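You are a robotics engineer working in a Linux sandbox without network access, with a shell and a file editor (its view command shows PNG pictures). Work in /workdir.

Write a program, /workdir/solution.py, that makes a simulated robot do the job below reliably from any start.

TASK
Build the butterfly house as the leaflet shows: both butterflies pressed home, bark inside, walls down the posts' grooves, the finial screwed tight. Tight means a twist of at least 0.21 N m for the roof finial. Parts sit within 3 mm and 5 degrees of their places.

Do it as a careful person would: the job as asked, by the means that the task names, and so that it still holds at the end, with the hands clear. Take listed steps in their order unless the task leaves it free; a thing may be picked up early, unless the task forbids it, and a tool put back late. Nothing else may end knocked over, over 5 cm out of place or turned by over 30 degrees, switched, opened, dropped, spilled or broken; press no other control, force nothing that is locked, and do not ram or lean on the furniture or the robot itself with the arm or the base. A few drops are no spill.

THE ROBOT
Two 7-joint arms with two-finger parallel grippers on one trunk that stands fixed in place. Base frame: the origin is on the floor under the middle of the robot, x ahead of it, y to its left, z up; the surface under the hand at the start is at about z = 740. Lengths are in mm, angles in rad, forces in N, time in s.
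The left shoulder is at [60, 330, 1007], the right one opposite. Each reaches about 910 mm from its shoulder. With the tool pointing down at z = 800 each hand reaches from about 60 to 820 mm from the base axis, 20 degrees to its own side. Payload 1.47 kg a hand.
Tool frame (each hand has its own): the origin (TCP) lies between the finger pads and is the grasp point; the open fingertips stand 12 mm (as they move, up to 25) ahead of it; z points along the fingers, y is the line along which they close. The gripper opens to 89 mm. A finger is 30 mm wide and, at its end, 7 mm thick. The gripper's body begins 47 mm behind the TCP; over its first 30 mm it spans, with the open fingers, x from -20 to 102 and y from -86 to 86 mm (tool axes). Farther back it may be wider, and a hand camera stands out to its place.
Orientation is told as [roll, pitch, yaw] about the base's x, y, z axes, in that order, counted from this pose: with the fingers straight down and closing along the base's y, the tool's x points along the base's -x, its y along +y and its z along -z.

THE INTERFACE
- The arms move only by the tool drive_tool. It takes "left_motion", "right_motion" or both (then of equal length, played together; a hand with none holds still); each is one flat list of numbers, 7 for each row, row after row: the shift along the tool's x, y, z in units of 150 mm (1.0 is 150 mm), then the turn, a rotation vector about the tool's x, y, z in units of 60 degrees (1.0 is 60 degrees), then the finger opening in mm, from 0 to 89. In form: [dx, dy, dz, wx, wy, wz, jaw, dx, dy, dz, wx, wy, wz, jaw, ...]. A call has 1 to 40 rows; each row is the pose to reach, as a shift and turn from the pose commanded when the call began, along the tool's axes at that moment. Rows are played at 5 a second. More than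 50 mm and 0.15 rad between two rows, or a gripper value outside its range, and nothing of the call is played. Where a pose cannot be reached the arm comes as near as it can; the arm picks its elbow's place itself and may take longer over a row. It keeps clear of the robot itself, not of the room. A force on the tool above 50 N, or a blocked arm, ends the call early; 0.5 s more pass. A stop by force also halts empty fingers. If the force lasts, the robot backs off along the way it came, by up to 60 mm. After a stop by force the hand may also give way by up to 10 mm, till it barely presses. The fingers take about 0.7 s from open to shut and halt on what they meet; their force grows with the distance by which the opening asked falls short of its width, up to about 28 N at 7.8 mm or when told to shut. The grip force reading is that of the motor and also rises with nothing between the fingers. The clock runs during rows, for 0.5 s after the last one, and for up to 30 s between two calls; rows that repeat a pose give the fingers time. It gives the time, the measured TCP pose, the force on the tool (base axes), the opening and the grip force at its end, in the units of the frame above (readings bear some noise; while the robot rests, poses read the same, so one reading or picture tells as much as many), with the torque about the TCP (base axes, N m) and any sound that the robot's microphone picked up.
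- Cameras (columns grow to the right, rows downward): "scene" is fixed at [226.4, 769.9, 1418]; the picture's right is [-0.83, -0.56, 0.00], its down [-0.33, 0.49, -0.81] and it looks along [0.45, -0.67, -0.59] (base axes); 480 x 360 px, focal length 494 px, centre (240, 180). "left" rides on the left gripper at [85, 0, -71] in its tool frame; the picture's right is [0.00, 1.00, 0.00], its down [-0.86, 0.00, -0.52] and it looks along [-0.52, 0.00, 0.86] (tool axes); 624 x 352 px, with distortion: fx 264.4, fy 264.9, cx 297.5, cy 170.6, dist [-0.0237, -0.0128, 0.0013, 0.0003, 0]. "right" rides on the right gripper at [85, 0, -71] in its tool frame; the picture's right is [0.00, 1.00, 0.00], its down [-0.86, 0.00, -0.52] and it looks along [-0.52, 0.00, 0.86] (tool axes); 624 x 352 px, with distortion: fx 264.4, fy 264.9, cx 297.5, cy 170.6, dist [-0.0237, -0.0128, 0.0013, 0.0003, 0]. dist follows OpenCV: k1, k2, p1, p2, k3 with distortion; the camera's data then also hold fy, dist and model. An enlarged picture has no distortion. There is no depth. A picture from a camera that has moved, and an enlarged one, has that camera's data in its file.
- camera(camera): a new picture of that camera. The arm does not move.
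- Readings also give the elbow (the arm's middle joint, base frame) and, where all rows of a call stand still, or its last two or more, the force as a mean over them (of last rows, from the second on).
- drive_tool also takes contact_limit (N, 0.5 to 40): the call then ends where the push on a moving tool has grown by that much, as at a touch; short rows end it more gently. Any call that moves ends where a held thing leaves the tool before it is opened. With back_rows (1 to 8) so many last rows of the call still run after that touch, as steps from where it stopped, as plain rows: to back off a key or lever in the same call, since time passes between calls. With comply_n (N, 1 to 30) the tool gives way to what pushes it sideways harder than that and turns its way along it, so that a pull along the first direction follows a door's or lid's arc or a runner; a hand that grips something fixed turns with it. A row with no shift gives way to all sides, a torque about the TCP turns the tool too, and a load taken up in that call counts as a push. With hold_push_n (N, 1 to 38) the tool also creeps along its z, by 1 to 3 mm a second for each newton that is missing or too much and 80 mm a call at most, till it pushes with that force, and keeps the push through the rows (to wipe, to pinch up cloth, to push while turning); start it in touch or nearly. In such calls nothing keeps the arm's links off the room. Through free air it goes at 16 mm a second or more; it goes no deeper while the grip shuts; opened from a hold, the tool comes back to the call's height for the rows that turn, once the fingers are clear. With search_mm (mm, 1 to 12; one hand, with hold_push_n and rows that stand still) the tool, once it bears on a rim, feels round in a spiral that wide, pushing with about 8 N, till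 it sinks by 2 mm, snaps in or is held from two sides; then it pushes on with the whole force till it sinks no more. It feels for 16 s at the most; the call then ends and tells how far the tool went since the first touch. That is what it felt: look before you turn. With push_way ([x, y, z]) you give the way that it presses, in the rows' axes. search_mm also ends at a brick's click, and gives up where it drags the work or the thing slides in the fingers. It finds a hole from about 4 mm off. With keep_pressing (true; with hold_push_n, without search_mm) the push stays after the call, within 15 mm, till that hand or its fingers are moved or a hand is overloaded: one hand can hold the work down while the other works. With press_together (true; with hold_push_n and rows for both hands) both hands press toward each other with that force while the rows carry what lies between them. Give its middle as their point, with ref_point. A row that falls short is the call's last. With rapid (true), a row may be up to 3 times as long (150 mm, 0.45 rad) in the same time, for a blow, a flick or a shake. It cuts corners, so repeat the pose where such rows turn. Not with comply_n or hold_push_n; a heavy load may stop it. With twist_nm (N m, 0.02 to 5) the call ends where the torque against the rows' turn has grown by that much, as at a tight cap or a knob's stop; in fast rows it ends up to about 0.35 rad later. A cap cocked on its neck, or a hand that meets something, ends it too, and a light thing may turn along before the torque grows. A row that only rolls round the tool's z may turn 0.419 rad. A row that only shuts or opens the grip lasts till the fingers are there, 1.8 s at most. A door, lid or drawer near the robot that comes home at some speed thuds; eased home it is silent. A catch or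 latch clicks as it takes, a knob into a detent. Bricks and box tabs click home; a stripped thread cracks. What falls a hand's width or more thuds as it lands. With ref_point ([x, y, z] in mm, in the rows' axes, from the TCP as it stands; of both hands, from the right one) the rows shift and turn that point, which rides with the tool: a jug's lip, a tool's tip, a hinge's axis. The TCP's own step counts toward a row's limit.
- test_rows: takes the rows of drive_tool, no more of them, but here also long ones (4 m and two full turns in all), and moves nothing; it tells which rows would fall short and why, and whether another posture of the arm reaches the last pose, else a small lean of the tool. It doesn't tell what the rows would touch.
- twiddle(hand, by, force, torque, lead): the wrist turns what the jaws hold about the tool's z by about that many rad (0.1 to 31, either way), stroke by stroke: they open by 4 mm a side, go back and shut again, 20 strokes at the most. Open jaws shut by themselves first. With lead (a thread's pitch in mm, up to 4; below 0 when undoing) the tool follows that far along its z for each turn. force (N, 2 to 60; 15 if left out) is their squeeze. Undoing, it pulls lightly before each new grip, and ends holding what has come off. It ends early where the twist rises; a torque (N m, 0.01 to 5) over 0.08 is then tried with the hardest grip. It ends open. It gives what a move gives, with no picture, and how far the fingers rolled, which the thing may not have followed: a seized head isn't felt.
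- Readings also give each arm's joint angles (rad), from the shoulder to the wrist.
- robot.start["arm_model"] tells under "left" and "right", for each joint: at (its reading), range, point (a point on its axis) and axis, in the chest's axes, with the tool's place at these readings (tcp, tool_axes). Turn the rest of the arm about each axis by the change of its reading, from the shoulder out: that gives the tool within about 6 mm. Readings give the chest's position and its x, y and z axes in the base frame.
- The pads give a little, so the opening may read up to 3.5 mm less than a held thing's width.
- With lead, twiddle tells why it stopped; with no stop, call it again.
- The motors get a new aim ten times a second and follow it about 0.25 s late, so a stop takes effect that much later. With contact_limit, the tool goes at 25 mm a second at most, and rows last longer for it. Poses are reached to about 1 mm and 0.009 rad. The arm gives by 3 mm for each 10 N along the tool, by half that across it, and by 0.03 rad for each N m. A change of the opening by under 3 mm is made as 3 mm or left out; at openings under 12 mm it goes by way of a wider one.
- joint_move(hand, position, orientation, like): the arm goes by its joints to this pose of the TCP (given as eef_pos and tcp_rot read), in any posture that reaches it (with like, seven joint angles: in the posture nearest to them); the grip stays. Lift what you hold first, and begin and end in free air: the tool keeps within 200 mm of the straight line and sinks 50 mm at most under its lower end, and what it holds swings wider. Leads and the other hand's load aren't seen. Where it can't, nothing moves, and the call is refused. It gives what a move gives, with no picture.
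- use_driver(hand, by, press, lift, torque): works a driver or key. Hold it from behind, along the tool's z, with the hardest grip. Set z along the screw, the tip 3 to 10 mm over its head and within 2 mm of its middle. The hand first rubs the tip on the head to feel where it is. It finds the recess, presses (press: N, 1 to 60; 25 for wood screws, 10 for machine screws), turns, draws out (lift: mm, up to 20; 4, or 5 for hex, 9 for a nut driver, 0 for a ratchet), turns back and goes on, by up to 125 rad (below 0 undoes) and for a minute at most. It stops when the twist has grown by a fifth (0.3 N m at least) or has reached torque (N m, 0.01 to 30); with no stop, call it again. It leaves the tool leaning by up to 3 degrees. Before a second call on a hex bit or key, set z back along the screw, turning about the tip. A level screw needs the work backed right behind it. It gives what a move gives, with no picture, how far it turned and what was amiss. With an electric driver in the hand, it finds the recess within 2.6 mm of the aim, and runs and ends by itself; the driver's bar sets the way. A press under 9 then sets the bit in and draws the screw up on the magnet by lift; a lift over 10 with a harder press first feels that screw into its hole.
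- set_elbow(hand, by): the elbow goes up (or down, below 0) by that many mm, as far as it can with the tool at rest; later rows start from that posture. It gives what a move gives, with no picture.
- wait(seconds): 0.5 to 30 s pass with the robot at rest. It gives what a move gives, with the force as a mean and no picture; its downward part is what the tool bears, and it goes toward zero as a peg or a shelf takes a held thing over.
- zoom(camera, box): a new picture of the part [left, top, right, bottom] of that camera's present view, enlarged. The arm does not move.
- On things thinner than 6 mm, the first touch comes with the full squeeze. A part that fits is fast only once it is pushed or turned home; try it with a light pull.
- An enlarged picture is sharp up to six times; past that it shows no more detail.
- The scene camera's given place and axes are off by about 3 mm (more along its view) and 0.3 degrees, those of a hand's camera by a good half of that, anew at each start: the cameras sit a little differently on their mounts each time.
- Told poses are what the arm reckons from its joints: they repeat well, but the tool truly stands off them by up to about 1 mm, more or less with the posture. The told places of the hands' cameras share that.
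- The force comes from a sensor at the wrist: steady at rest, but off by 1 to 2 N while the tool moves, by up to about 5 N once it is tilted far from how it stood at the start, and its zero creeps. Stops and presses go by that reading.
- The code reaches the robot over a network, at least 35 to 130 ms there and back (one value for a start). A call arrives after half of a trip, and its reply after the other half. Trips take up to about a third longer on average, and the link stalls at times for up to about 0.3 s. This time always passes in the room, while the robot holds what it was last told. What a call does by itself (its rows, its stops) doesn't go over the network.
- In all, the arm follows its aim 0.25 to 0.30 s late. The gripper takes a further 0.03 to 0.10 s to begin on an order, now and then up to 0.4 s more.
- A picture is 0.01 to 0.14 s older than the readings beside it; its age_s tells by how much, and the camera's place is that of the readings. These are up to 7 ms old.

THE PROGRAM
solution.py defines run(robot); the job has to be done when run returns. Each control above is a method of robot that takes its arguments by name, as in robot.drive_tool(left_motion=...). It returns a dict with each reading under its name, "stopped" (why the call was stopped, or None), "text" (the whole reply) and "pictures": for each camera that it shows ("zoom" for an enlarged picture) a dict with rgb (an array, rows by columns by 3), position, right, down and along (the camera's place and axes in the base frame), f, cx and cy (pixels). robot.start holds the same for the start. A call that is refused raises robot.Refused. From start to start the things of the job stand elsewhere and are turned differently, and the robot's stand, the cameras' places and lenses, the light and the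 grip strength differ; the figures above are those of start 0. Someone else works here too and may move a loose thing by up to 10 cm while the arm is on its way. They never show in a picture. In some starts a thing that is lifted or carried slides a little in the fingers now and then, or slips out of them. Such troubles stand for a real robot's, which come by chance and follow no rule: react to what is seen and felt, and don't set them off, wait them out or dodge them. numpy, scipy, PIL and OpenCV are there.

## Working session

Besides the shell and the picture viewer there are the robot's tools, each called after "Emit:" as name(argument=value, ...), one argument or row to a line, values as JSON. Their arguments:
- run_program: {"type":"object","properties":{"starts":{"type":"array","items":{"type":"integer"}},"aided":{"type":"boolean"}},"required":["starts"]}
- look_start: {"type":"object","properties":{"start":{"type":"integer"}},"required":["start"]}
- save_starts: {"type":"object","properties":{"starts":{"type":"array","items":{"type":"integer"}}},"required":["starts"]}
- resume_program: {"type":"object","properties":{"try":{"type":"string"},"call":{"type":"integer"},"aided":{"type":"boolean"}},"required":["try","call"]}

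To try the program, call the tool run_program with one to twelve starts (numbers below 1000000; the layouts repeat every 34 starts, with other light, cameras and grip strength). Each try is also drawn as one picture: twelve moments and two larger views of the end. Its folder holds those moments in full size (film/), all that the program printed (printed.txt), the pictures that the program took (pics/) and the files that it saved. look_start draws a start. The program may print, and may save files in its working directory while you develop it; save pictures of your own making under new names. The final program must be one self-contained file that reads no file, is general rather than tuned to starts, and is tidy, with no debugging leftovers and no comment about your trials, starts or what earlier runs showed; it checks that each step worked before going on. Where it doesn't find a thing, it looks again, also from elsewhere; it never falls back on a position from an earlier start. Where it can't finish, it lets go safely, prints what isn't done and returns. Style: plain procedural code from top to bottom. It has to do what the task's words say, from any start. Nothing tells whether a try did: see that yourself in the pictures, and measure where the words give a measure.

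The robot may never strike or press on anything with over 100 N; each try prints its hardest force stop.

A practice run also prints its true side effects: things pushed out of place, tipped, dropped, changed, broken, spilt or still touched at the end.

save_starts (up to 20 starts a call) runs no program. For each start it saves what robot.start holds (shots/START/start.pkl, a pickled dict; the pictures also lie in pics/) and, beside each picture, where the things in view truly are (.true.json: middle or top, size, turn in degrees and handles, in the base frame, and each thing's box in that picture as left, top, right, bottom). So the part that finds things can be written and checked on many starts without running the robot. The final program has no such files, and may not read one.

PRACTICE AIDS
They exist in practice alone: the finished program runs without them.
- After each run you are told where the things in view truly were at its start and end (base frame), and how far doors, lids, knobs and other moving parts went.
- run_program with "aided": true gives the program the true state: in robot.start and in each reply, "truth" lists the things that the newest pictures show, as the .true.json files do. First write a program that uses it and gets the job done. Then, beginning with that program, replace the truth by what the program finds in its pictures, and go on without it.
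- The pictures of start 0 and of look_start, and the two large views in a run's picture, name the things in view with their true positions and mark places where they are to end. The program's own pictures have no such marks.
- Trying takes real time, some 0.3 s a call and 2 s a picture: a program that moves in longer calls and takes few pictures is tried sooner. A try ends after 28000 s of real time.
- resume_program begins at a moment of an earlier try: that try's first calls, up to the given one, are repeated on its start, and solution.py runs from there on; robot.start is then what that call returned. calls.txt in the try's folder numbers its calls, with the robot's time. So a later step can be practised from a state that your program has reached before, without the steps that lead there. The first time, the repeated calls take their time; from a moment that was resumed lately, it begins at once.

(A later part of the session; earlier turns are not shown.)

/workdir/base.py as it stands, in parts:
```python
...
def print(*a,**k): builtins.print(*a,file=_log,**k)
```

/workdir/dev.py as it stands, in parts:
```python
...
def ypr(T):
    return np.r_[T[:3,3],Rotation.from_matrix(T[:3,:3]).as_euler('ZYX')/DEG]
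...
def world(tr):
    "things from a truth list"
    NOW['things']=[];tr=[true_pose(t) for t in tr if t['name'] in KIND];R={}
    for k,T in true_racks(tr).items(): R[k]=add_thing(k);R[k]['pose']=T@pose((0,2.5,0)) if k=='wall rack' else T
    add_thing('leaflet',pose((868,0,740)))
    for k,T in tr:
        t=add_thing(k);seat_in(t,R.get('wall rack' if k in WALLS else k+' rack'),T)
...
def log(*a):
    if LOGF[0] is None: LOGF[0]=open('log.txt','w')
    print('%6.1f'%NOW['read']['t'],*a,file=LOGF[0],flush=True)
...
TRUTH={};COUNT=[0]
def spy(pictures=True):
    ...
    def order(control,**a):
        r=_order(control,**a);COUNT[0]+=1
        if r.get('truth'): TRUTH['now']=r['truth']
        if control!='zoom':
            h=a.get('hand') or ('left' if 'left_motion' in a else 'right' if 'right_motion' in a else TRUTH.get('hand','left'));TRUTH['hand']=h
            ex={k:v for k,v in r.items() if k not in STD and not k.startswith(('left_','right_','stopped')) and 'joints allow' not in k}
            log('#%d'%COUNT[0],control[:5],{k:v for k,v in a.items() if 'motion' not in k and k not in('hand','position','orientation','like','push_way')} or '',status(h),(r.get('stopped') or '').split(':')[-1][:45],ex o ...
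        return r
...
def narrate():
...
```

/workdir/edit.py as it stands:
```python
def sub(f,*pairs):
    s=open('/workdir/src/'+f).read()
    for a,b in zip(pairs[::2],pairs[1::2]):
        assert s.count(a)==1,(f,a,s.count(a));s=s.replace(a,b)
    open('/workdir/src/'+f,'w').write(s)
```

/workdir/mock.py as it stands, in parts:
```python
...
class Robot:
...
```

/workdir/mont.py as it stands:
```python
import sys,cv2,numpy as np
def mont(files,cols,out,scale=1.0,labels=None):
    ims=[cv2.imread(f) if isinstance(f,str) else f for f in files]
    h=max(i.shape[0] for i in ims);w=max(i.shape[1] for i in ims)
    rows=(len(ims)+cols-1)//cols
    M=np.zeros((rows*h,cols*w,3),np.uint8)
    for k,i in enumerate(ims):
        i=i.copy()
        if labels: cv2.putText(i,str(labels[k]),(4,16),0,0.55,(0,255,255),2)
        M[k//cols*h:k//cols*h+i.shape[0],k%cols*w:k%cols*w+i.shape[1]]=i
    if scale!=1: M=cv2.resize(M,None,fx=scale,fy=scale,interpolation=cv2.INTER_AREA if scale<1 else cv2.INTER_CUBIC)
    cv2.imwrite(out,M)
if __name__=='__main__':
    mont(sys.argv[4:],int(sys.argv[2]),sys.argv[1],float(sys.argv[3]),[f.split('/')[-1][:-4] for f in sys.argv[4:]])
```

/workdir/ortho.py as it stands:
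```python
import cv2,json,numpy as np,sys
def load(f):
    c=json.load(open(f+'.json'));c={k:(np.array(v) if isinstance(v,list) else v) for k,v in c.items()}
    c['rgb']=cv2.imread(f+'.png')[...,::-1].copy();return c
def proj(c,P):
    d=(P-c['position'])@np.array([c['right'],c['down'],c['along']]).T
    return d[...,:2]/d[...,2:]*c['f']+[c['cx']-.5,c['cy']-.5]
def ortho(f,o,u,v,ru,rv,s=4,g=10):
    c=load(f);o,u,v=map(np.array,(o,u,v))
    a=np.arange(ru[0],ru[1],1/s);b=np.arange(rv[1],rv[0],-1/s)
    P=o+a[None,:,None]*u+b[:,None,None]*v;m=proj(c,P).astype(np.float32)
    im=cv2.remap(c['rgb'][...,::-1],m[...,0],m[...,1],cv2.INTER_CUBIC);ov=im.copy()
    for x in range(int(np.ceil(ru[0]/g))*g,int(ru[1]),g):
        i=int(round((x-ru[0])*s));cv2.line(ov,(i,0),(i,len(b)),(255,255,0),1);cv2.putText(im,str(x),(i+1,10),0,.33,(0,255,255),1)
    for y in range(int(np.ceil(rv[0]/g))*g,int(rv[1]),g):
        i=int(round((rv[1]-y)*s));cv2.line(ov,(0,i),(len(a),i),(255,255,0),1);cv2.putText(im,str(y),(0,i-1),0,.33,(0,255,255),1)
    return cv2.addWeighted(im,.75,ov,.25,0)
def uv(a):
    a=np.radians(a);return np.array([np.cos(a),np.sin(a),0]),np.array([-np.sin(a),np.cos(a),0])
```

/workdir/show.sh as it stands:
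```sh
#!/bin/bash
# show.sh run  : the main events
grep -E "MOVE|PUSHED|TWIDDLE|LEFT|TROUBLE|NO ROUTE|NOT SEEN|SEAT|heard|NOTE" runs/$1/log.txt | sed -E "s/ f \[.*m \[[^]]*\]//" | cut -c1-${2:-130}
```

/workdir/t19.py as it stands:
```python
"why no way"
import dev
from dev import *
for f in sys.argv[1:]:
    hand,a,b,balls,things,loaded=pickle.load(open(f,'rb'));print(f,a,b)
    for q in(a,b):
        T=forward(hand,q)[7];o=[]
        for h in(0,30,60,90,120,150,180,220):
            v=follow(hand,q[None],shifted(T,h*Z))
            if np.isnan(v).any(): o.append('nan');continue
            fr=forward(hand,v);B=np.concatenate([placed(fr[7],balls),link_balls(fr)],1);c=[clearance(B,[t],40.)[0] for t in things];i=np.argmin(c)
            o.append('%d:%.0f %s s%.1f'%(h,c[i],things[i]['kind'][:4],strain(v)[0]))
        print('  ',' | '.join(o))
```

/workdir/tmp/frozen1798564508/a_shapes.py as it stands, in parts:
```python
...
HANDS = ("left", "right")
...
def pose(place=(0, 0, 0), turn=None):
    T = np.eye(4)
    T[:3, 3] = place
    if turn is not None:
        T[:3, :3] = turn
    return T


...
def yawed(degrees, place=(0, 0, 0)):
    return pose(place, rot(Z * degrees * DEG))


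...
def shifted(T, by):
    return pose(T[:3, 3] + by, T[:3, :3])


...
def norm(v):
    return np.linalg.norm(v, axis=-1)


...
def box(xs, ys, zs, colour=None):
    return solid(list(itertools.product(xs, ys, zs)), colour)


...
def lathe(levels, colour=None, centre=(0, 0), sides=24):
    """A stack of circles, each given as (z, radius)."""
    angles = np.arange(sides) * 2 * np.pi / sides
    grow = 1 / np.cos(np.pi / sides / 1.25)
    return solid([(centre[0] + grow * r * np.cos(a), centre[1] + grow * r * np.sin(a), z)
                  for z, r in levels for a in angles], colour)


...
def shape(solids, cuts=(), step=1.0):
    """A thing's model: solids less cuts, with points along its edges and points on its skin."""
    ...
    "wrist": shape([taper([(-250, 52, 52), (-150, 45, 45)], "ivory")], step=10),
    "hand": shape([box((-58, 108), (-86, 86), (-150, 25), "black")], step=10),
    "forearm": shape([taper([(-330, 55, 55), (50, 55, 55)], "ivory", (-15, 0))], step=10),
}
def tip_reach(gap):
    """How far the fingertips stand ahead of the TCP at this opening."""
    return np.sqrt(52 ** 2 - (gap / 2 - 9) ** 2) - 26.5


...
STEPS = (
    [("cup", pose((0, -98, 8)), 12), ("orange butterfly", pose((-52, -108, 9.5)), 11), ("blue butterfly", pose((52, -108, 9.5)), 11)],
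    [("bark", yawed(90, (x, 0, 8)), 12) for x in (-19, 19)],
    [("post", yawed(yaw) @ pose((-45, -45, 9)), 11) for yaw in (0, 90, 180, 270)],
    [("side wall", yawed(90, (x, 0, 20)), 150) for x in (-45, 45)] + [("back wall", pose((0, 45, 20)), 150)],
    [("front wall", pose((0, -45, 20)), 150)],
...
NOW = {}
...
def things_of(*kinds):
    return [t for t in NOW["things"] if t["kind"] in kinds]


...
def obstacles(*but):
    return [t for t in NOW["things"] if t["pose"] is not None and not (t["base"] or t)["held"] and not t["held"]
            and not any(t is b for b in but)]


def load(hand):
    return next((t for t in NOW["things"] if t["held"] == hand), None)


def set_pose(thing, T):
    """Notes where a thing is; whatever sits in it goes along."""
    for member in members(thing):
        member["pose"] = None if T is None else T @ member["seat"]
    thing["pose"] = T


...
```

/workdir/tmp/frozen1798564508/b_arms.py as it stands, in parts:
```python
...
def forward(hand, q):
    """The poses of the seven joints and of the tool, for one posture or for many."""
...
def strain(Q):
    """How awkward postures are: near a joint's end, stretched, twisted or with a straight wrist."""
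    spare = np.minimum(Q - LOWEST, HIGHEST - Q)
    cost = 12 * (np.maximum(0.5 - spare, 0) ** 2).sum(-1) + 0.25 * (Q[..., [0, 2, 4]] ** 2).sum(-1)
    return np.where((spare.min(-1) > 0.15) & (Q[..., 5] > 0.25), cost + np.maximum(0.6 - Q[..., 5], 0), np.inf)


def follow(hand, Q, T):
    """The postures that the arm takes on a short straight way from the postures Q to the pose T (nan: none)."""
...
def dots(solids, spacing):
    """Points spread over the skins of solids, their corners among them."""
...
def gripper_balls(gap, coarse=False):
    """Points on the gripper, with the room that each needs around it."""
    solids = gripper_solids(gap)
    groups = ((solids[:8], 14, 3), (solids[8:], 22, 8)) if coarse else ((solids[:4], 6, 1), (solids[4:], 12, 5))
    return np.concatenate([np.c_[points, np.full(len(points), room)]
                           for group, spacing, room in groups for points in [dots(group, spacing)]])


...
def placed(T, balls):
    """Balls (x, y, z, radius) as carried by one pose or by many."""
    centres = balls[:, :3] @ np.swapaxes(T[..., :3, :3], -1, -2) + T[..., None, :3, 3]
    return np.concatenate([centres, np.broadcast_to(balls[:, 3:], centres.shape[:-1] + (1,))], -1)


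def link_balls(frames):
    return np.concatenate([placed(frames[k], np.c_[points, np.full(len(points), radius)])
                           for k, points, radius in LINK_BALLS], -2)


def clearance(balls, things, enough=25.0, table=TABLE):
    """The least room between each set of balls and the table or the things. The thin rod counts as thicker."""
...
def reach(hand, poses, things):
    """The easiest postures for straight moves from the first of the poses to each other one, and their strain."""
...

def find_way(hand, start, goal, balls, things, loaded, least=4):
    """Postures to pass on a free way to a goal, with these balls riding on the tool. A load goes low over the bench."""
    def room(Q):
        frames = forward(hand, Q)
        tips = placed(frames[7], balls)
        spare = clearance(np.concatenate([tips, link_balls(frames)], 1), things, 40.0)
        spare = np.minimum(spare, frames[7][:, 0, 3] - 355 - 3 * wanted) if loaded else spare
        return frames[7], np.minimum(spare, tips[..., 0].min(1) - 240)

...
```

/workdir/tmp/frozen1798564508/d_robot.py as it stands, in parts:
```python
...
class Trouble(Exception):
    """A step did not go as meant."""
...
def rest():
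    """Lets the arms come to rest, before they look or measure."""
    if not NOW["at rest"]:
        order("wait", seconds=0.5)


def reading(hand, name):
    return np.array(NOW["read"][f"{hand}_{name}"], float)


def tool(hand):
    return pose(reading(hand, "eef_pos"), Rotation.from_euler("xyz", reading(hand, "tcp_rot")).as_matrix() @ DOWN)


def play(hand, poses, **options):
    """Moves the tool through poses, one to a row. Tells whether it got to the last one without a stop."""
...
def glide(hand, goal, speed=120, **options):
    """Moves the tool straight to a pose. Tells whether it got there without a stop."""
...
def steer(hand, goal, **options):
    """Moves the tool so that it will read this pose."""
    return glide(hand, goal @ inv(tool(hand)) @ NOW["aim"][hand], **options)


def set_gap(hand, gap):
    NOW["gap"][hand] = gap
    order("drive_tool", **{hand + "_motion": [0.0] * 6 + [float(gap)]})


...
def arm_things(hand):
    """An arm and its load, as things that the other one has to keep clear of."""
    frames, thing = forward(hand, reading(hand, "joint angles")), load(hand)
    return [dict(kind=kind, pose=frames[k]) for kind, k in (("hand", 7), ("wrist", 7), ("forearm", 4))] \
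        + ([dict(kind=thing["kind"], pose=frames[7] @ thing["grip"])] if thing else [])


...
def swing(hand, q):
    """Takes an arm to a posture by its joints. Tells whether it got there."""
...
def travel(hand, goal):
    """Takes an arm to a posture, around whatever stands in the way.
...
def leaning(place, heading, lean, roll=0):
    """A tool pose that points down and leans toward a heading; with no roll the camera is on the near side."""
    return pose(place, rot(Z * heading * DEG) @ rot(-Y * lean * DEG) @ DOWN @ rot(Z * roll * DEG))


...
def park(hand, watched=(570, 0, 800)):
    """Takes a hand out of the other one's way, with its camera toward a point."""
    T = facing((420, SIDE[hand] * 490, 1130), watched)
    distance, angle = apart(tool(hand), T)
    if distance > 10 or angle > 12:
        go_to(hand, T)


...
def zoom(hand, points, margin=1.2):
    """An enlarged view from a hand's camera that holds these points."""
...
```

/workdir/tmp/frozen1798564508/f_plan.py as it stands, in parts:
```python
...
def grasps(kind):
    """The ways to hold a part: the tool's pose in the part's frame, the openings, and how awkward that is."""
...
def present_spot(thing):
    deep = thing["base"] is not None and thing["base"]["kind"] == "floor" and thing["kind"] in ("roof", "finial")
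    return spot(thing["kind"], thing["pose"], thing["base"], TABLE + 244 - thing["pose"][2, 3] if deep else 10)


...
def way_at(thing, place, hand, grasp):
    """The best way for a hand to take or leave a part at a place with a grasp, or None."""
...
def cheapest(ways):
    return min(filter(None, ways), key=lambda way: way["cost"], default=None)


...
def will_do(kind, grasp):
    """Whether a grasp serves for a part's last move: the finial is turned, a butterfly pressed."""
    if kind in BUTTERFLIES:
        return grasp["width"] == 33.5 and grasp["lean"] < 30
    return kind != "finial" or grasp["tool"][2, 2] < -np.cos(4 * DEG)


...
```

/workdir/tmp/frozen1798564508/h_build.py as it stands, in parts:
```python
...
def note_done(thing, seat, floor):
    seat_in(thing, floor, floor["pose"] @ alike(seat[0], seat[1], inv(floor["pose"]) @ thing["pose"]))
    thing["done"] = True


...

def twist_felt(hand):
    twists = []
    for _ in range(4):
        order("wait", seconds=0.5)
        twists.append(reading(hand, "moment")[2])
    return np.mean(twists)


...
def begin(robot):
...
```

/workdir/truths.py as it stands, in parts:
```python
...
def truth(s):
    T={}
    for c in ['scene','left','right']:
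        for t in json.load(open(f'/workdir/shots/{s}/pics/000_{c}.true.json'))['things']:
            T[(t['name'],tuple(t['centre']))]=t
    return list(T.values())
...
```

```bash
cd /workdir && export OMP_NUM_THREADS=1
python - <<'EOF'
from edit import sub
sub('a_shapes.py','''    "forearm":''','''    "whirl": shape([lathe([(25, 36), (-58, 75)], "black"), lathe([(-58, 115), (-150, 115)], "black")], step=10),
    "forearm":''')
sub('h_build.py','''def twist_felt(hand):''','''def hold_down(hand, floor):
    """Holds the house still for the other hand, by pressing on its roof from the side with the shut fingertips."""
    others = obstacles() + arm_things(OTHER[hand]) + [dict(kind="whirl", pose=tool(OTHER[hand]))]
    ways = []
    for face, skew, lean, roll in itertools.product(range(0, 360, 90), (-30, 0, 30), (60, 75), range(0, 360, 90)):
        T = floor["pose"] @ yawed(face) @ leaning((-56, 0, 206), skew, lean, roll) @ pose((0, 0, -tip_reach(0)))
        path = [T, T @ pose((0, 0, -BACK_OFF)), shifted(T, -14 * Z)]
        room = clearance(placed(np.array(path[:2]), gripper_balls(0)), others, 10.0).min()
        arm = reach(hand, path, others) if room > 2 else None
        if arm:
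            ways.append((arm[1] + abs(skew) / 30 + 6 / room + norm(arm[0][1] - reading(hand, "joint angles")) / 3, path, arm[0]))
    if not ways:
        raise Trouble("the house cannot be held")
    _, (T, back, _), arm = min(ways, key=lambda way: way[0])
    set_gap(hand, 0)
    travel(hand, arm[1])
    steer(hand, T, contact_limit=5)
    steer(hand, shifted(T, -22 * Z), speed=10, contact_limit=3)
    play(hand, [NOW["aim"][hand]] * 10, hold_push_n=14, push_way=(-tool(hand)[2, :3]).tolist(), keep_pressing=True)
    return T, back


def twist_felt(hand):''')
EOF
cat >> dev.py <<'EOF'
def built(start,P,upto=7):
    "the world of a layout with the house built on a floor at P"
    from truths import truth
    world(truth(start%34));fl=things_of('floor')[0];fl['pose']=P;NOW['site']=P
    for step in STEPS[:upto]:
        for x in step:
            t=[t for t in things_of(x[0]) if not t['done']][0];set_pose(t,P@x[1]);note_done(t,x,fl)
    return fl
EOF
cat > t27.py <<'EOF'
"hold_down offline for all layouts"
import dev,mock
from dev import *
dev.check_ahead=lambda *a:None
for s in map(int,sys.argv[1:]):
    P=[t for t in pickle.load(open(f'tmp/sited{s}.pkl','rb')) if t['kind']=='floor'][0]['pose'];o=[]
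    for h in HANDS:
        begin(mock.Robot(s));fl=built(s,P);fin=things_of('finial')[0];t0=time.time()
        w=cheapest(way_at(fin,present_spot(fin),h,g) for g in grasps('finial') if will_do('finial',g))
        if w is None: o.append(h+' -');continue
        park(OTHER[h]);swing(h,w['postures'][0])
        try: T,b=hold_down(OTHER[h],fl);o.append('%s z%s x%s %.0fs'%(h,T[:3,2].round(1),T[:3,0].round(1),time.time()-t0))
        except Trouble as e: o.append(h+' '+str(e))
    print(s,ypr(P)[[0,1,3]].round(),*o,flush=True)
EOF
python t27.py 0 1 2 3 8 17 24 32 2>&1 | tail -20
```

```text
0 [540.  76. 115.] left there is no free way right z[-0.1 -1.  -0.3] x[-1.   0.1  0. ] 0s
1 [600.  55. 110.] left the house cannot be held right -
2 [560. -80.  90.] left - right z[-0.  -0.9 -0.5] x[ 1. -0. -0.] 0s
3 [528. 125.  84.] left there is no free way right -
8 [550.  10. -90.] left z[-0.   1.  -0.3] x[-1. -0. -0.] 0s right the house cannot be held
17 [610. 130.  90.] left the house cannot be held right -
24 [510.  85.  90.] left z[ 1.  -0.  -0.3] x[-0.3  0.  -1. ] 2s right z[ 0.9 -0.  -0.5] x[-0.5  0.  -0.9] 2s
32 [580.  70.  90.] left the house cannot be held right -
```

```bash
cd /workdir && export OMP_NUM_THREADS=1; python - <<'EOF'
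from edit import sub
sub('a_shapes.py','''shape([box((-58, 108), (-86, 86), (-150, 25), "black")], step=10),''','''shape([box((-58, 108), (-86, 86), (-150, -45), "black"), box((-20, 20), (-64, 64), (-45, 25), "black")], step=10),''')
EOF
cat > t28.py <<'EOF'
import dev,mock,collections
from dev import *
s=int(sys.argv[1]);h=sys.argv[2];hand=OTHER[h]
P=[t for t in pickle.load(open(f'tmp/sited{s}.pkl','rb')) if t['kind']=='floor'][0]['pose']
begin(mock.Robot(s));floor=built(s,P);fin=things_of('finial')[0]
w=cheapest(way_at(fin,present_spot(fin),h,g) for g in grasps('finial') if will_do('finial',g));swing(h,w['postures'][0])
others = obstacles() + arm_things(h) + [dict(kind="whirl", pose=tool(h))]
for face, skew, lean, roll in itertools.product(range(0, 360, 90), (-30, 0, 30), (45,60, 75), range(0, 360, 90)):
    T = floor["pose"] @ yawed(face) @ leaning((-56, 0, 206), skew, lean, roll) @ pose((0, 0, -tip_reach(0)))
    path = [T, T @ pose((0, 0, -BACK_OFF)), shifted(T, -14 * Z)]
    if reach(hand,path,[]):
        c=[clearance(placed(np.array(path[:2]), gripper_balls(0)), [o], 10.0).min() for o in others];a=reach(hand,path,[])[0];l=[clearance(link_balls(forward(hand,a)),[o],10.).min() for o in others]
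        print(face,skew,lean,roll,T[:3,2].round(1),'%.0f'%min(c),others[np.argmin(c)]['kind'],'| %.0f'%min(l),others[np.argmin(l)]['kind'],bool(reach(hand,path,others)))
EOF
python t28.py 32 left; echo; python t28.py 17 left
```

```text
0 -30 45 0 [ 0.4  0.6 -0.7] -23 hand | 10 wall rack True
0 -30 45 90 [ 0.4  0.6 -0.7] -16 hand | 10 wall rack True
0 -30 45 180 [ 0.4  0.6 -0.7] -56 hand | 10 wall rack True
0 -30 45 270 [ 0.4  0.6 -0.7] -16 hand | 10 wall rack True
0 0 45 0 [ 0.   0.7 -0.7] -26 hand | 10 wall rack True
0 0 45 90 [ 0.   0.7 -0.7] -27 hand | 10 wall rack True
0 0 45 180 [ 0.   0.7 -0.7] -56 hand | 10 wall rack True
0 0 45 270 [ 0.   0.7 -0.7] -27 hand | 10 wall rack True
0 0 60 0 [ 0.   0.9 -0.5] -10 hand | 10 wall rack True
0 0 60 90 [ 0.   0.9 -0.5] -5 hand | 10 wall rack True
0 0 60 180 [ 0.   0.9 -0.5] -38 hand | 10 wall rack True
0 0 60 270 [ 0.   0.9 -0.5] -1 hand | 10 wall rack True
0 0 75 0 [ 0.   1.  -0.3] 8 roof | 10 wall rack True
0 0 75 90 [ 0.   1.  -0.3] 10 wall rack | 10 wall rack True
0 0 75 180 [ 0.   1.  -0.3] -20 hand | 10 wall rack True
0 0 75 270 [ 0.   1.  -0.3] 10 wall rack | 10 wall rack True
0 30 45 0 [-0.4  0.6 -0.7] -26 hand | 10 wall rack True
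0 30 45 90 [-0.4  0.6 -0.7] -25 hand | 10 wall rack True
0 30 45 180 [-0.4  0.6 -0.7] -56 hand | 10 wall rack True
0 30 45 270 [-0.4  0.6 -0.7] -25 hand | 10 wall rack True
0 30 60 0 [-0.4  0.8 -0.5] -10 hand | 10 wall rack True
0 30 60 90 [-0.4  0.8 -0.5] -0 hand | 10 wall rack True
0 30 60 180 [-0.4  0.8 -0.5] -38 hand | 10 wall rack True
0 30 60 270 [-0.4  0.8 -0.5] -4 hand | 10 wall rack True
0 30 75 0 [-0.5  0.8 -0.3] 6 roof | 10 wall rack True
0 30 75 90 [-0.5  0.8 -0.3] 9 roof | 10 wall rack True
0 30 75 180 [-0.5  0.8 -0.3] -19 hand | 10 wall rack True
0 30 75 270 [-0.5  0.8 -0.3] 9 roof | 10 wall rack True
270 -30 45 0 [ 0.6 -0.4 -0.7] -21 whirl | 6 forearm True
270 -30 45 90 [ 0.6 -0.4 -0.7] -16 whirl | 6 forearm True
270 -30 45 180 [ 0.6 -0.4 -0.7] -51 whirl | 6 forearm True
270 -30 45 270 [ 0.6 -0.4 -0.7] -16 whirl | 4 forearm True
270 -30 60 0 [ 0.7 -0.4 -0.5] 3 whirl | 10 wall rack True
270 -30 60 90 [ 0.7 -0.4 -0.5] 6 hand | 10 wall rack True
270 -30 60 180 [ 0.7 -0.4 -0.5] -34 whirl | 10 wall rack True
270 -30 60 270 [ 0.7 -0.4 -0.5] 6 hand | 10 wall rack True
270 -30 75 0 [ 0.8 -0.5 -0.3] 6 roof | 10 wall rack True
270 -30 75 90 [ 0.8 -0.5 -0.3] 9 roof | 10 wall rack True
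270 -30 75 180 [ 0.8 -0.5 -0.3] -10 whirl | 10 wall rack True
270 -30 75 270 [ 0.8 -0.5 -0.3] 9 roof | 10 wall rack True
270 0 45 0 [ 0.7 -0.  -0.7] -19 hand | 10 wall rack True
270 0 45 90 [ 0.7 -0.  -0.7] -14 hand | 10 wall rack True
270 0 45 180 [ 0.7 -0.  -0.7] -51 whirl | 10 wall rack True
270 0 45 270 [ 0.7 -0.  -0.7] -14 whirl | 10 wall rack True
270 0 60 0 [ 0.9 -0.  -0.5] 3 whirl | 10 wall rack True
270 0 60 90 [ 0.9 -0.  -0.5] 7 hand | 10 wall rack True
270 0 60 180 [ 0.9 -0.  -0.5] -29 whirl | 10 wall rack True
270 0 60 270 [ 0.9 -0.  -0.5] 6 hand | 10 wall rack True
270 0 75 0 [ 1.  -0.  -0.3] 8 roof | 10 wall rack True
270 0 75 90 [ 1.  -0.  -0.3] 10 wall rack | 10 wall rack True
270 0 75 180 [ 1.  -0.  -0.3] -4 whirl | 10 wall rack True
270 0 75 270 [ 1.  -0.  -0.3] 10 wall rack | 10 wall rack True
270 30 45 0 [ 0.6  0.4 -0.7] -32 hand | 2 hand False
270 30 45 90 [ 0.6  0.4 -0.7] -25 hand | 2 hand False
270 30 45 270 [ 0.6  0.4 -0.7] -25 hand | 2 hand False

0 -30 45 0 [ 0.4  0.6 -0.7] -28 hand | 10 wall rack True
0 -30 45 90 [ 0.4  0.6 -0.7] -25 hand | 10 wall rack True
0 -30 45 180 [ 0.4  0.6 -0.7] -56 hand | 10 wall rack True
0 -30 45 270 [ 0.4  0.6 -0.7] -25 hand | 10 wall rack True
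0 0 45 0 [ 0.   0.7 -0.7] -27 hand | 10 wall rack True
0 0 45 90 [ 0.   0.7 -0.7] -27 hand | 10 wall rack True
0 0 45 180 [ 0.   0.7 -0.7] -56 hand | 10 wall rack True
0 0 45 270 [ 0.   0.7 -0.7] -27 hand | 10 wall rack True
0 0 60 0 [ 0.   0.9 -0.5] -10 hand | 10 wall rack True
0 0 60 90 [ 0.   0.9 -0.5] -1 hand | 10 wall rack True
0 0 60 180 [ 0.   0.9 -0.5] -38 hand | 10 wall rack True
0 0 60 270 [ 0.   0.9 -0.5] -5 hand | 10 wall rack True
0 0 75 0 [ 0.   1.  -0.3] 8 roof | 10 wall rack True
0 0 75 90 [ 0.   1.  -0.3] 10 wall rack | 10 wall rack True
0 0 75 180 [ 0.   1.  -0.3] -20 hand | 10 wall rack True
0 0 75 270 [ 0.   1.  -0.3] 10 wall rack | 10 wall rack True
270 -30 45 0 [ 0.6 -0.4 -0.7] -21 whirl | 4 forearm True
270 -30 45 90 [ 0.6 -0.4 -0.7] -16 whirl | 5 forearm True
270 -30 45 180 [ 0.6 -0.4 -0.7] -51 whirl | 6 forearm True
270 -30 45 270 [ 0.6 -0.4 -0.7] -16 whirl | 6 forearm True
270 -30 60 0 [ 0.7 -0.4 -0.5] 3 whirl | 10 wall rack True
270 -30 60 90 [ 0.7 -0.4 -0.5] 8 whirl | 10 wall rack True
270 -30 60 180 [ 0.7 -0.4 -0.5] -34 whirl | 10 wall rack True
270 -30 60 270 [ 0.7 -0.4 -0.5] 7 whirl | 10 wall rack True
270 -30 75 0 [ 0.8 -0.5 -0.3] 6 roof | 10 wall rack True
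270 -30 75 90 [ 0.8 -0.5 -0.3] 9 roof | 10 wall rack True
270 -30 75 180 [ 0.8 -0.5 -0.3] -10 whirl | 10 wall rack True
270 -30 75 270 [ 0.8 -0.5 -0.3] 9 roof | 10 wall rack True
270 0 45 0 [ 0.7 -0.  -0.7] -17 whirl | 10 wall rack True
270 0 45 90 [ 0.7 -0.  -0.7] -14 whirl | 10 wall rack True
270 0 45 180 [ 0.7 -0.  -0.7] -51 whirl | 10 wall rack True
270 0 45 270 [ 0.7 -0.  -0.7] -14 whirl | 10 wall rack True
270 0 60 0 [ 0.9 -0.  -0.5] 3 whirl | 10 wall rack True
270 0 60 90 [ 0.9 -0.  -0.5] 10 hand | 10 wall rack True
270 0 60 180 [ 0.9 -0.  -0.5] -29 whirl | 10 wall rack True
270 0 60 270 [ 0.9 -0.  -0.5] 10 hand | 10 wall rack True
270 0 75 0 [ 1.  -0.  -0.3] 8 roof | 10 wall rack True
270 0 75 90 [ 1.  -0.  -0.3] 10 wall rack | 10 wall rack True
270 0 75 180 [ 1.  -0.  -0.3] -4 whirl | 10 wall rack True
270 0 75 270 [ 1.  -0.  -0.3] 10 wall rack | 10 wall rack True
270 30 45 0 [ 0.6  0.4 -0.7] -19 whirl | 10 wall rack True
270 30 45 90 [ 0.6  0.4 -0.7] -16 whirl | 10 wall rack True
270 30 45 180 [ 0.6  0.4 -0.7] -51 whirl | 10 wall rack True
270 30 45 270 [ 0.6  0.4 -0.7] -16 whirl | 10 wall rack True
```

```bash
cd /workdir && export OMP_NUM_THREADS=1; python - <<'EOF'
from edit import sub
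sub('h_build.py','(-30, 0, 30), (60, 75), range(0, 360, 90)):','(-30, 0, 30), (75, 85), (0, 90, 270)):')
EOF
python t27.py 0 1 2 3 8 17 24 32 2>&1 | tail -20
cat > solution.py <<'EOF'
import sys,os,pickle; sys.path.insert(0,'/workdir')
import dev as D
from dev import *
P=yawed(116,(539,76,740))
def tr():
    zoom('right',at(P,[(-30,-30,220),(30,30,280)]));a=[t['yaw'] for t in TRUTH.get('now',[]) if t['name']=='roof finial']
    D.order('camera',camera='scene');b=[t['yaw'] for t in TRUTH.get('now',[]) if 'floor' in t['name']];return 'finial',a,'floor',b,NOW['heard'],'left f',reading('left','ft_force')
def tw(**k):
    r=D.order('twiddle',hand='right',lead=1.0,**k);NOW['aim']['right']=tool('right');NOW['gap']['right']=43
    log('TWIDDLE',k,r['stopped'],r['fingers rolled'],r['strokes'],tr())
def steps(h,n,by):
    o=[];D.set_gap(h,0);o.append('grip %s'%reading(h,'finger_force'))
    for i in range(n):
        D.play(h,[NOW['aim'][h]@yawed(by)]);m=reading(h,'moment')[2];D.rest();o.append('%.2f/%.2f'%(m,reading(h,'moment')[2]))
    D.set_gap(h,43);log('STEPS',by,' '.join(o),tr());D.glide(h,NOW['aim'][h]@yawed(-by*n))
def run(robot):
    robot.start['pictures']=pickle.load(open('/workdir/shots/0/start.pkl','rb'))['pictures']
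    D.begin(robot);D.spy(False);D.narrate();h='right';NOW['gap'][h]=43;fl=built(0,P);log('BEFORE',tr());D.check_ahead=lambda *a:None
    D.hold_down('left',fl);log('HELD',tr())
    tw(by=12,force=15,torque=.3)
    for i in range(3): steps(h,3,4)
    for i in range(8): steps(h,3,-4)
    tw(by=12,force=30,torque=.3);tw(by=3,force=30,torque=.3);steps(h,3,4)
    tw(by=3,force=30,torque=.45);steps(h,3,4);tw(by=3,force=30,torque=.7);steps(h,3,4);steps(h,3,-4)
EOF
```

```text
0 [540.  76. 115.] left z[-0.4  0.9 -0.3] x[ 0.1 -0.2 -1. ] 0s right there is no free way
1 [600.  55. 110.] left z[-0.3  0.9 -0.3] x[ 0.1 -0.2 -1. ] 0s right -
2 [560. -80.  90.] left - right z[-0.  -1.  -0.3] x[-1.  0.  0.] 0s
3 [528. 125.  84.] left z[-0.4  0.9 -0.3] x[-0.9 -0.4 -0. ] 0s right -
8 [550.  10. -90.] left z[-0.   1.  -0.3] x[-1. -0. -0.] 0s right z[ 0.  -1.  -0.3] x[-1. -0.  0.] 0s
17 [610. 130.  90.] left z[ 0.   1.  -0.3] x[-0.  -0.3 -1. ] 0s right -
24 [510.  85.  90.] left z[ 0.   1.  -0.3] x[-0.  -0.3 -1. ] 0s right z[-0.  -1.  -0.3] x[ 0.   0.3 -1. ] 0s
32 [580.  70.  90.] left z[ 0.   1.  -0.3] x[-1.  0. -0.] 0s right -
```

Emit:
resume_program(
  try="017_start0",
  call=1126,
  aided=true,
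)

```text
start 0: the program crashed; ended at 1406 s after 3 calls; force stops 0; side effects: none; picture: runs/020_start0/film.png
truly, at the start (base frame, mm): butterfly house floor middle [570.0, 90.0, 862.0], turned 115.0 degrees; grooved corner post middle [531.0, 421.0, 829.0], turned 94.0 degrees; grooved corner post middle [534.0, 371.0, 829.0], turned 94.0 degrees; grooved corner post middle [538.0, 321.0, 829.0], turned -176.0 degrees; grooved corner post middle [541.0, 271.0, 829.0], turned -176.0 degrees; plain back wall middle [828.0, 392.0, 821.0], turned -112.0 degrees; one-slot side wall middle [735.0, 429.0, 821.0], turned -112.0 degrees; one-slot side wall middle [790.0, 295.0, 821.0], turned -112.0 degrees; three-slot front wall middle [697.0, 332.0, 821.0], turned -112.0 degrees; bark strip middle [510.0, -65.0, 810.0], turned -90.0 degrees; bark strip middle [510.0, -115.0, 810.0], turned -90.0 degrees; butterfly house roof middle [773.0, -149.0, 774.0], turned -22.0 degrees; copper nectar cup middle [440.0, -141.0, 754.0], turned 152.0 degrees; roof finial middle [436.0, -60.0, 754.0], turned -103.0 degrees; orange stem butterfly middle [624.0, -358.0, 752.0], turned -104.0 degrees; blue stem butterfly middle [510.0, -359.0, 752.0], turned -152.0 degrees
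truly, at the end (base frame, mm): butterfly house floor middle [569.0, 91.0, 862.0], turned 116.0 degrees; grooved corner post middle [600.0, 56.0, 829.0], turned 116.0 degrees; grooved corner post middle [560.0, 137.0, 829.0], turned -153.0 degrees; grooved corner post middle [519.0, 16.0, 829.0], turned 26.0 degrees; grooved corner post middle [479.0, 97.0, 829.0], turned -64.0 degrees; plain back wall middle [499.0, 57.0, 835.0], turned -64.0 degrees; one-slot side wall middle [559.0, 36.0, 835.0], turned -154.0 degrees; one-slot side wall middle [520.0, 117.0, 835.0], turned -154.0 degrees; three-slot front wall middle [579.0, 97.0, 835.0], turned -64.0 degrees; bark strip middle [531.0, 94.0, 810.0], turned -63.0 degrees; bark strip middle [548.0, 60.0, 810.0], turned -64.0 degrees; butterfly house roof middle [539.0, 76.0, 937.0], turned 26.0 degrees; copper nectar cup middle [628.0, 119.0, 762.0], turned -62.0 degrees; roof finial middle [539.0, 77.0, 993.0], turned 107.0 degrees; orange stem butterfly middle [657.0, 77.0, 779.0], turned 119.0 degrees; blue stem butterfly middle [612.0, 170.0, 779.0], turned 116.0 degrees
Traceback (most recent call last):
  File "solution.py", line 19, in run
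    D.hold_down('left',fl);log('HELD',tr())
    ~~~~~~~~~~~^^^^^^^^^^^
  File "/workdir/src/h_build.py", line 137, in hold_down
    travel(hand, arm[1])
    ~~~~~~^^^^^^^^^^^^^^
  File "/workdir/dev.py", line 145, in w
    try: r=f(*a,**k)
           ~^^^^^^^^
  File "/workdir/src/d_robot.py", line 121, in travel
    raise Trouble("there is no free way")
dev.Trouble: there is no free way
```

```bash
cd /workdir && export OMP_NUM_THREADS=1; ls runs/020_start0/*.pkl runs/019*/noway*.pkl | tr '\n' ' '; python t19.py runs/020_start0/noway*.pkl 2>/dev/null; for s in 8 9 32; do ./show.sh 019_start$s 140 | grep -E -B2 "no way" | grep -v "^--" | head -14; done
```

```text
runs/019_start32/noway32_1091.pkl runs/019_start32/noway32_115.pkl runs/019_start32/noway32_126.pkl runs/019_start32/noway32_1398.pkl runs/019_start32/noway32_1429.pkl runs/019_start32/noway32_1459.pkl runs/019_start32/noway32_1489.pkl runs/019_start32/noway32_190.pkl runs/019_start32/noway32_201.pkl runs/019_start32/noway32_265.pkl runs/019_start32/noway32_290.pkl runs/019_start32/noway32_304.pkl runs/019_start32/noway32_385.pkl runs/019_start32/noway32_43.pkl runs/019_start32/noway32_55.pkl runs/019_start8/noway8_1065.pkl runs/019_start8/noway8_528.pkl runs/019_start8/noway8_559.pkl runs/019_start8/noway8_634.pkl runs/019_start8/noway8_668.pkl runs/019_start8/noway8_743.pkl runs/019_start8/noway8_772.pkl runs/019_start8/noway8_850.pkl runs/019_start8/noway8_880.pkl runs/019_start8/noway8_958.pkl runs/019_start8/noway8_988.pkl runs/019_start9/noway9_1014.pkl runs/019_start9/noway9_1049.pkl runs/020_start0/noway0_3.pkl runs/020_start0/noway0_3.pkl [-0.23 -0.03 -0.52  1.67  0.52  1.88  0.99] [ 1.08  0.17  0.16  2.23 -1.33  1.47  0.84]
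   0:40 wall s0.1 | 30:40 wall s0.2 | 60:40 wall s0.4 | 90:40 wall s0.9 | 120:40 wall sinf | 150:40 wall sinf | 180:40 wall sinf | nan
   0:40 wall s0.7 | 30:40 wall s0.7 | 60:29 hand s0.7 | 90:23 hand s0.7 | 120:21 hand s0.7 | 150:20 hand s0.7 | 180:0 fore s0.7 | 220:-38 fore s0.7
 655.7 PUSHED blue butterfly 1.8 snap
 655.7 MOVE bark right 50 40 [ 476. -190.  747.    5.   -1.   -0.]
 685.5 NOTE no way right [ 472. -180.  902.   96.   52. -179.] [ 552.   17.  904.  -90.   50. -180.]
 685.5 TROUBLE there is no free way
 712.4 NOTE no way right [ 473. -180.  903.   95.   52. -180.] [ 552.   17.  904.  -90.   50. -180.]
 756.6 SEAT [-89.3  -0.1   8.1 -90.   -0.1  -0.8]
 756.6 MOVE bark right 50 40 [ 478. -241.  748.    5.   -0.    0.]
 783.0 NOTE no way right [ 480. -250.  903.  -85.   49. -180.] [552.  18. 905. -90.  50. 180.]
 783.0 TROUBLE there is no free way
 802.0 NOTE no way right [ 480. -250.  903.  -85.   49. -180.] [552.  18. 905. -90.  50. 180.]
 842.2 SEAT [-42.8   0.1   8.1  90.7  -0.1   0.6]
 842.2 MOVE bark right 70 40 [ 479. -237.  748.    5.    0.    1.]
 864.8 NOTE no way right [ 480. -254.  899.   94.  -70. -179.] [ 553.   15.  900.   89.  -70. -179.]
 864.8 TROUBLE there is no free way
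1184.0 SEAT [-54.1 -49.2   6.   -0.2   0.7   1.9]
1184.0 MOVE side wall left 0 80 [716. 304. 745. -91.   0.   2.]
1200.6 NOTE no way left [710. 304. 928.  -1.  -2. 180.] [ 550.  -21. 1081.   90.    1. -180.]
1200.6 TROUBLE there is no free way
1223.5 NOTE no way left [710. 303. 928.  -1.  -2. 180.] [ 550.  -21. 1081.   90.    1. -180.]
  10.6 NOTE rehearse [718.  64. -89.] 3.0 []
  10.6 NOTE rehearse [590.  70.  90.] inf []
  10.6 NOTE no way left [ 717.   66. 1011.  121.   20.  180.] [ 571.   97. 1002.  -80.   20. -180.]
  10.6 NOTE no way left [ 717.   66. 1011.  -59.  -20. -180.] [ 571.   97. 1002.  100.  -20.  180.]
  10.6 NOTE rehearse [610. 100.  70.] 0.0 ['floor']
  10.6 MOVE floor left 20 6 [718.  64. 740. -89.   0.  -0.]
  80.8 NOTE no way left [ 716.   68. 1010.  122.   20. -179.] [ 611.   97. 1002.  -80.   20. -180.]
 120.3 NOTE rehearse [722.  71. -89.] 4.0 []
 120.3 NOTE rehearse [590.  70.  90.] inf []
 120.3 NOTE no way left [ 721.   73. 1011.  -59.  -20. -180.] [ 571.   97. 1002.  100.  -20.  180.]
 120.3 NOTE no way left [ 721.   73. 1011.  121.   20.  180.] [ 571.   97. 1002.  -80.   20. -180.]
 120.3 NOTE rehearse [610. 100.  70.] 0.0 ['floor']
 120.3 MOVE floor left 20 6 [722.  71. 739. -89.   0.  -0.]
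 171.1 NOTE no way left [ 721.   74. 1009.  -59.  -20.  180.] [ 611.   98. 1001.  100.  -20.  180.]
```

```bash
cd /workdir && export OMP_NUM_THREADS=1; cat > t19.py <<'EOF'
"why no way"
import dev
from dev import *
for f in sys.argv[1:]:
    hand,a,b,balls,things,loaded=pickle.load(open(f,'rb'))[:6];print(f,a,b)
    def why(v):
        if np.isnan(v).any(): return 'nan'
        fr=forward(hand,v);tips=placed(fr[7],balls);B=np.concatenate([tips,link_balls(fr)],1);c=[clearance(B,[t],40.)[0] for t in things]+[fr[7][0,0,3]-355 if loaded else 99,tips[...,0].min()-240];i=np.argmin(c)
        return '%.0f %s'%(c[i],([t['kind'][:6] for t in things]+['EDGE','BODY'])[i] if c[i]<40 else '')
    for q in(a,b):
        T=forward(hand,q)[7];print('  up:',' | '.join('%d:'%h+why(follow(hand,q[None],shifted(T,h*Z))) for h in(0,30,60,90,120,150,180,220)))
    print('  line:',' | '.join(why((a+(b-a)*k)[None]) for k in np.linspace(0,1,9)))
EOF
python t19.py runs/020_start0/noway*.pkl runs/019_start8/noway8_{528,634,743}.pkl runs/019_start9/noway9_1014.pkl runs/019_start32/noway32_{1091,1398,1489}.pkl 2>/dev/null
```

```text
runs/020_start0/noway0_3.pkl [-0.23 -0.03 -0.52  1.67  0.52  1.88  0.99] [ 1.08  0.17  0.16  2.23 -1.33  1.47  0.84]
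  up: 0:40  | 30:40  | 60:40  | 90:40  | 120:40  | 150:40  | 180:40  | 220:nan
  up: 0:20 BODY | 30:20 BODY | 60:20 BODY | 90:20 BODY | 120:20 BODY | 150:20 BODY | 180:0 forear | 220:-38 forear
  line: 40  | 40  | 40  | 40  | 14 wrist | -56 hand | -30 hand | -3 hand | 20 BODY
runs/019_start8/noway8_528.pkl [ 0.52  0.37  0.22  1.9  -0.74  1.57 -0.64] [-0.01  0.4   0.47  1.96  1.03  0.73  1.19]
  up: 0:18 bark r | 30:36 bark | 60:36 bark | 90:36 bark | 120:40  | 150:40  | 180:40  | 220:40 
  up: 0:1 floor | 30:1 floor | 60:4 floor | 90:4 floor | 120:4 floor | 150:4 floor | 180:4 floor | 220:14 floor
  line: 18 bark r | 3 leafle | -14 leafle | -18 leafle | -15 leafle | -9 floor | -10 floor | -16 floor | 1 floor
runs/019_start8/noway8_634.pkl [-0.25  0.12  0.05  2.23  0.86  1.25  0.8 ] [-0.01  0.4   0.47  1.95  1.03  0.72  1.2 ]
  up: 0:17 bark r | 30:38 bark | 60:38 bark | 90:39 bark | 120:40  | 150:40  | 180:40  | 220:40 
  up: 0:1 floor | 30:1 floor | 60:5 floor | 90:4 floor | 120:4 floor | 150:5 floor | 180:5 floor | 220:15 floor
  line: 17 bark r | 13 bark | -6 bark | 9 bark r | 28 leafle | 23 floor | 11 floor | 5 floor | 1 floor
runs/019_start8/noway8_743.pkl [-0.59  0.35  0.28  2.15  0.98  1.47 -2.51] [-0.37  0.6   0.79  1.99  1.26  0.79 -2.31]
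  up: 0:19 bark r | 30:34 bark | 60:34 bark | 90:34 bark | 120:40  | 150:40  | 180:40  | 220:40 
  up: 0:5 floor | 30:5 floor | 60:4 floor | 90:4 floor | 120:4 floor | 150:4 floor | 180:4 floor | 220:14 floor
  line: 19 bark r | 7 bark | -1 bark | 6 bark | 7 bark | 13 floor | 8 floor | 2 floor | 5 floor
runs/019_start9/noway9_1014.pkl [ 0.03  0.64  0.01  1.26 -0.    1.21  0.03] [ 0.47  0.5   0.23  1.04 -0.1   1.6   2.25]
  up: 0:17 wall r | 30:24 front  | 60:24 front  | 90:24 front  | 120:26 front  | 150:40  | 180:nan | 220:nan
  up: 0:20 post | 30:40  | 60:40  | 90:nan | 120:nan | 150:nan | 180:nan | 220:nan
  line: 17 wall r | -3 front  | -3 front  | 26 front  | 40  | 14 post | -0 back w | 3 floor | 20 post
runs/019_start32/noway32_1091.pkl [-0.02  0.43 -0.04  1.6   0.03  1.09 -0.43] [ 0.43  0.52  0.17  1.02 -0.08  1.61 -1.01]
  up: 0:18 wall r | 30:23 front  | 60:23 front  | 90:24 front  | 120:25 front  | 150:40  | 180:40  | 220:40 
  up: 0:20 post | 30:33 floor | 60:nan | 90:nan | 120:nan | 150:nan | 180:nan | 220:nan
  line: 18 wall r | 12 front  | 23 front  | 26 side w | 13 side w | 3 post | 2 post | 2 floor | 20 post
runs/019_start32/noway32_1398.pkl [ 1.61  1.3  -1.1   1.62  0.98  0.28  0.37] [-0.43  0.8   0.07  1.42  0.41  1.58  0.53]
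  up: 0:31 leafle | 30:34 roof | 60:27 roof | 90:27 roof | 120:40  | 150:40  | 180:40  | 220:40 
  up: 0:34 leafle | 30:40  | 60:40  | 90:40  | 120:40  | 150:40  | 180:40  | 220:40 
  line: 31 leafle | -54 leafle | -113 leafle | -142 leafle | -144 leafle | -121 leafle | -80 leafle | -26 leafle | 34 leafle
runs/019_start32/noway32_1489.pkl [ 1.61  1.3  -1.1   1.62  0.98  0.28  0.37] [-0.35  0.8  -0.06  1.41  0.48  1.6   0.49]
  up: 0:31 leafle | 30:35 roof | 60:28 roof | 90:28 roof | 120:40  | 150:40  | 180:40  | 220:40 
  up: 0:34 leafle | 30:40  | 60:40  | 90:40  | 120:40  | 150:40  | 180:40  | 220:40 
  line: 31 leafle | -47 leafle | -101 leafle | -129 leafle | -132 leafle | -112 leafle | -74 leafle | -23 leafle | 34 leafle
```

```bash
cd /workdir && export OMP_NUM_THREADS=1; python - <<'EOF'
from edit import sub
s=open('src/b_arms.py').read()
i=s.index('def find_way(')
s=s[:i]+'''def joint_distance(a, b):
    return norm((a - b) * (1.5, 1.5, 1, 1.2, 0.6, 0.6, 0.4))


def nudged(hand, q, by):
    """The posture that an arm takes when its tool shifts by so much, or None if that is too awkward."""
    q = follow(hand, q[None], shifted(forward(hand, q)[7], by))[0]
    return q if np.isfinite(strain(q)) else None


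def grow_way(hand, start, goal, free_share, tries):
    """Grows a tree of postures from each end until the two meet. Returns the postures on that way."""
    trees = [[[start]], [[goal]]]
    for k in range(tries):
        own, other = trees[k % 2], trees[1 - k % 2]
        target = nudged(hand, own[RNG.integers(len(own))][-1], RNG.normal((0, 0, 50), 70) * (*[k % 3 > 0] * 2, 1)) if k % 4 < 2 \\
            else start + RNG.random() * (goal - start) + RNG.normal(size=7) * RNG.uniform(0.1, 0.7)
        for tree in (own, other) if target is not None and np.isfinite(strain(target)) else ():
            path = min(tree, key=lambda path: joint_distance(path[-1], target))
            share = free_share(path[-1], target)
            if share < 1:
                target = path[-1] + 0.75 * share * (target - path[-1])
                if joint_distance(path[-1], target) < 0.05:
                    break
            tree.append(path + [target])
            if share == 1 and tree is other:
                return trees[0][-1] + trees[1][-1][-2::-1]
    return []


def shortest_way(nodes, penalties, free_share, free, tries):
    """The cheapest free way from the first of these postures to the last one. Some pairs are known to be free."""
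    length = joint_distance(nodes[:, None], nodes) + penalties + penalties[:, None]
    for _ in range(tries):
        before = dijkstra(length, indices=len(nodes) - 1, return_predecessors=True)[1]
        if before[0] < 0:
            break
        route = [0]
        while route[-1] != len(nodes) - 1:
            route.append(before[route[-1]])
        steps = list(zip(route, route[1:]))
        for a, b in steps[-1:] + steps[:-1]:
            if (a, b) not in free and free_share(nodes[a], nodes[b]) < 1:
                length[a, b] = length[b, a] = 0
                break
            free.add((a, b))
        else:
            return nodes[route]
    return None


def find_way(hand, start, goal, balls, things, loaded, least=4):
    """Postures to pass on a free way to a goal, with these balls riding on the tool. A load goes low over the bench."""
    def room(Q):
        frames = forward(hand, Q)
        tips = placed(frames[7], balls)
        spare = clearance(np.concatenate([tips, link_balls(frames)], 1), things, 40.0)
        spare = np.minimum(spare, frames[7][:, 0, 3] - 355 - 3 * wanted) if loaded else spare
        return frames[7], np.minimum(spare, tips[..., 0].min(1) - 240)

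    def free_share(a, b):
        swing = norm(forward(hand, a)[7][:3, 3] - forward(hand, b)[7][:3, 3]) + 200 * np.abs(a - b).max()
        tools, spare = room(np.linspace(a, b, int(swing / 14) + 3))
        far = norm(tools[:, None, :3, 3] - ends[:, :3, 3])
        free = spare > np.minimum(wanted, (np.minimum(room_at_ends, wanted) - 3 + wanted / 120 * far).min(1))
        return 1 if free.all() else max(0, free.argmin() - 1) / len(free)

    vias = []
    for wanted, count, tries in ((25, 0, 0), (25, 30, 0), (16, 30, 0), (16, 0, 200), (9, 0, 300), (4, 0, 500)):
        if wanted < least:
            break
        ends, room_at_ends = room(np.array([start, goal]))
        for (T, q), k in itertools.product(zip(ends, (start, goal)), range(count)):
            aside = RNG.normal(size=3) * (60, 60, 0) * (k % 3) - RNG.uniform(0, 80) * T[:3, 2] * (k % 2)
            via = nudged(hand, q, 240 * ((0.618 * k + wanted / 50) % 1) ** 1.5 * Z + aside)
            if via is not None and room(via[None])[1][0] > wanted:
                vias.append(via)
        nodes = np.array(grow_way(hand, start, goal, free_share, tries) if tries else [start, *vias, goal])
        if len(nodes):
            height = (forward(hand, nodes)[7][:, 2, 3] - ends[:, 2, 3].max()).clip(0) * loaded
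            free = {(k, k + 1) for k in range(len(nodes))} if tries else set()
            way = shortest_way(nodes, 0.2 + height / 120, free_share, free, 6 * count + 1 + tries)
            if way is not None:
                return way
    return None
'''
open('src/b_arms.py','w').write(s)
sub('b_arms.py','''    return np.concatenate([np.c_[points, np.full(len(points), room)]
                           for group, spacing, room in groups for points in [dots(group, spacing)]])''',
'''    between = [(x, 0, z, 1) for x in (-15, 0, 15) for z in (-20, -30, -40)]
    return np.concatenate([np.c_[points, np.full(len(points), room)]
                           for group, spacing, room in groups for points in [dots(group, spacing)]] + [between])''',
'"""Points on the gripper, with the room that each needs around it."""','"""Points on the gripper and between its fingers, with the room that each needs around it."""')
EOF
cat > t21.py <<'EOF'
from dev import *
for f in sys.argv[1:]:
    a=pickle.load(open(f,'rb'));t=time.time();w=find_way(*a)
    if w is not None: T=forward(a[0],np.concatenate([np.linspace(p,q,9) for p,q in zip(w,w[1:])]))[7];tilt=np.arccos(((T[:,:3,:3]@T[0,2,:3])[:,2]).clip(-1,1)).max()/DEG
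    print(f[-16:],'%.1fs'%(time.time()-t),None if w is None else ('tilt %.0f'%tilt,forward(a[0],w)[7][:,:3,3].round().astype(int).tolist()))
EOF
python t21.py runs/020_start0/noway*.pkl runs/019_start8/noway8_{528,634}.pkl runs/019_start9/noway9_*.pkl runs/019_start32/noway32_{1091,1398,1489,115,190}.pkl tmp/noway32_15.pkl 2>&1 | cut -c1-220
```

```text
rt0/noway0_3.pkl 4.9s ('tilt 84', [[420, 490, 1130], [410, 325, 912], [399, 86, 1023], [415, 16, 968]])
8/noway8_528.pkl 3.4s ('tilt 54', [[472, -180, 902], [578, -223, 1012], [673, -479, 861], [554, 86, 1037], [550, 16, 949], [552, 17, 904]])
8/noway8_634.pkl 2.0s ('tilt 26', [[480, -250, 903], [480, -250, 1118], [510, 26, 1081], [549, 19, 961], [550, 15, 922], [552, 18, 905]])
/noway9_1014.pkl 1.2s ('tilt 21', [[710, 304, 928], [510, 362, 1141], [636, 75, 1178], [550, -21, 1081]])
/noway9_1049.pkl 1.3s ('tilt 58', [[710, 303, 928], [791, 294, 1219], [522, -47, 1133], [550, -21, 1081]])
noway32_1091.pkl 1.3s ('tilt 54', [[654, 359, 928], [698, 325, 976], [431, 300, 1312], [552, -8, 1445], [581, 24, 1080]])
noway32_1398.pkl 6.4s ('tilt 93', [[632, -98, 816], [648, -106, 884], [733, 168, 1326], [553, 415, 807]])
noway32_1489.pkl 6.0s ('tilt 95', [[632, -100, 816], [761, -58, 1318], [433, 487, 881], [553, 415, 807]])
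/noway32_115.pkl 1.3s ('tilt 54', [[721, 73, 1011], [489, -136, 1302], [564, 102, 1037], [571, 97, 1002]])
/noway32_190.pkl 1.6s ('tilt 20', [[721, 75, 1011], [655, 1, 1032], [632, -19, 1031], [565, 72, 1028], [581, 112, 1002]])
p/noway32_15.pkl 2.5s ('tilt 21', [[716, 66, 1012], [716, 66, 1053], [565, -66, 1061], [591, 64, 1019], [581, 112, 1002]])
```

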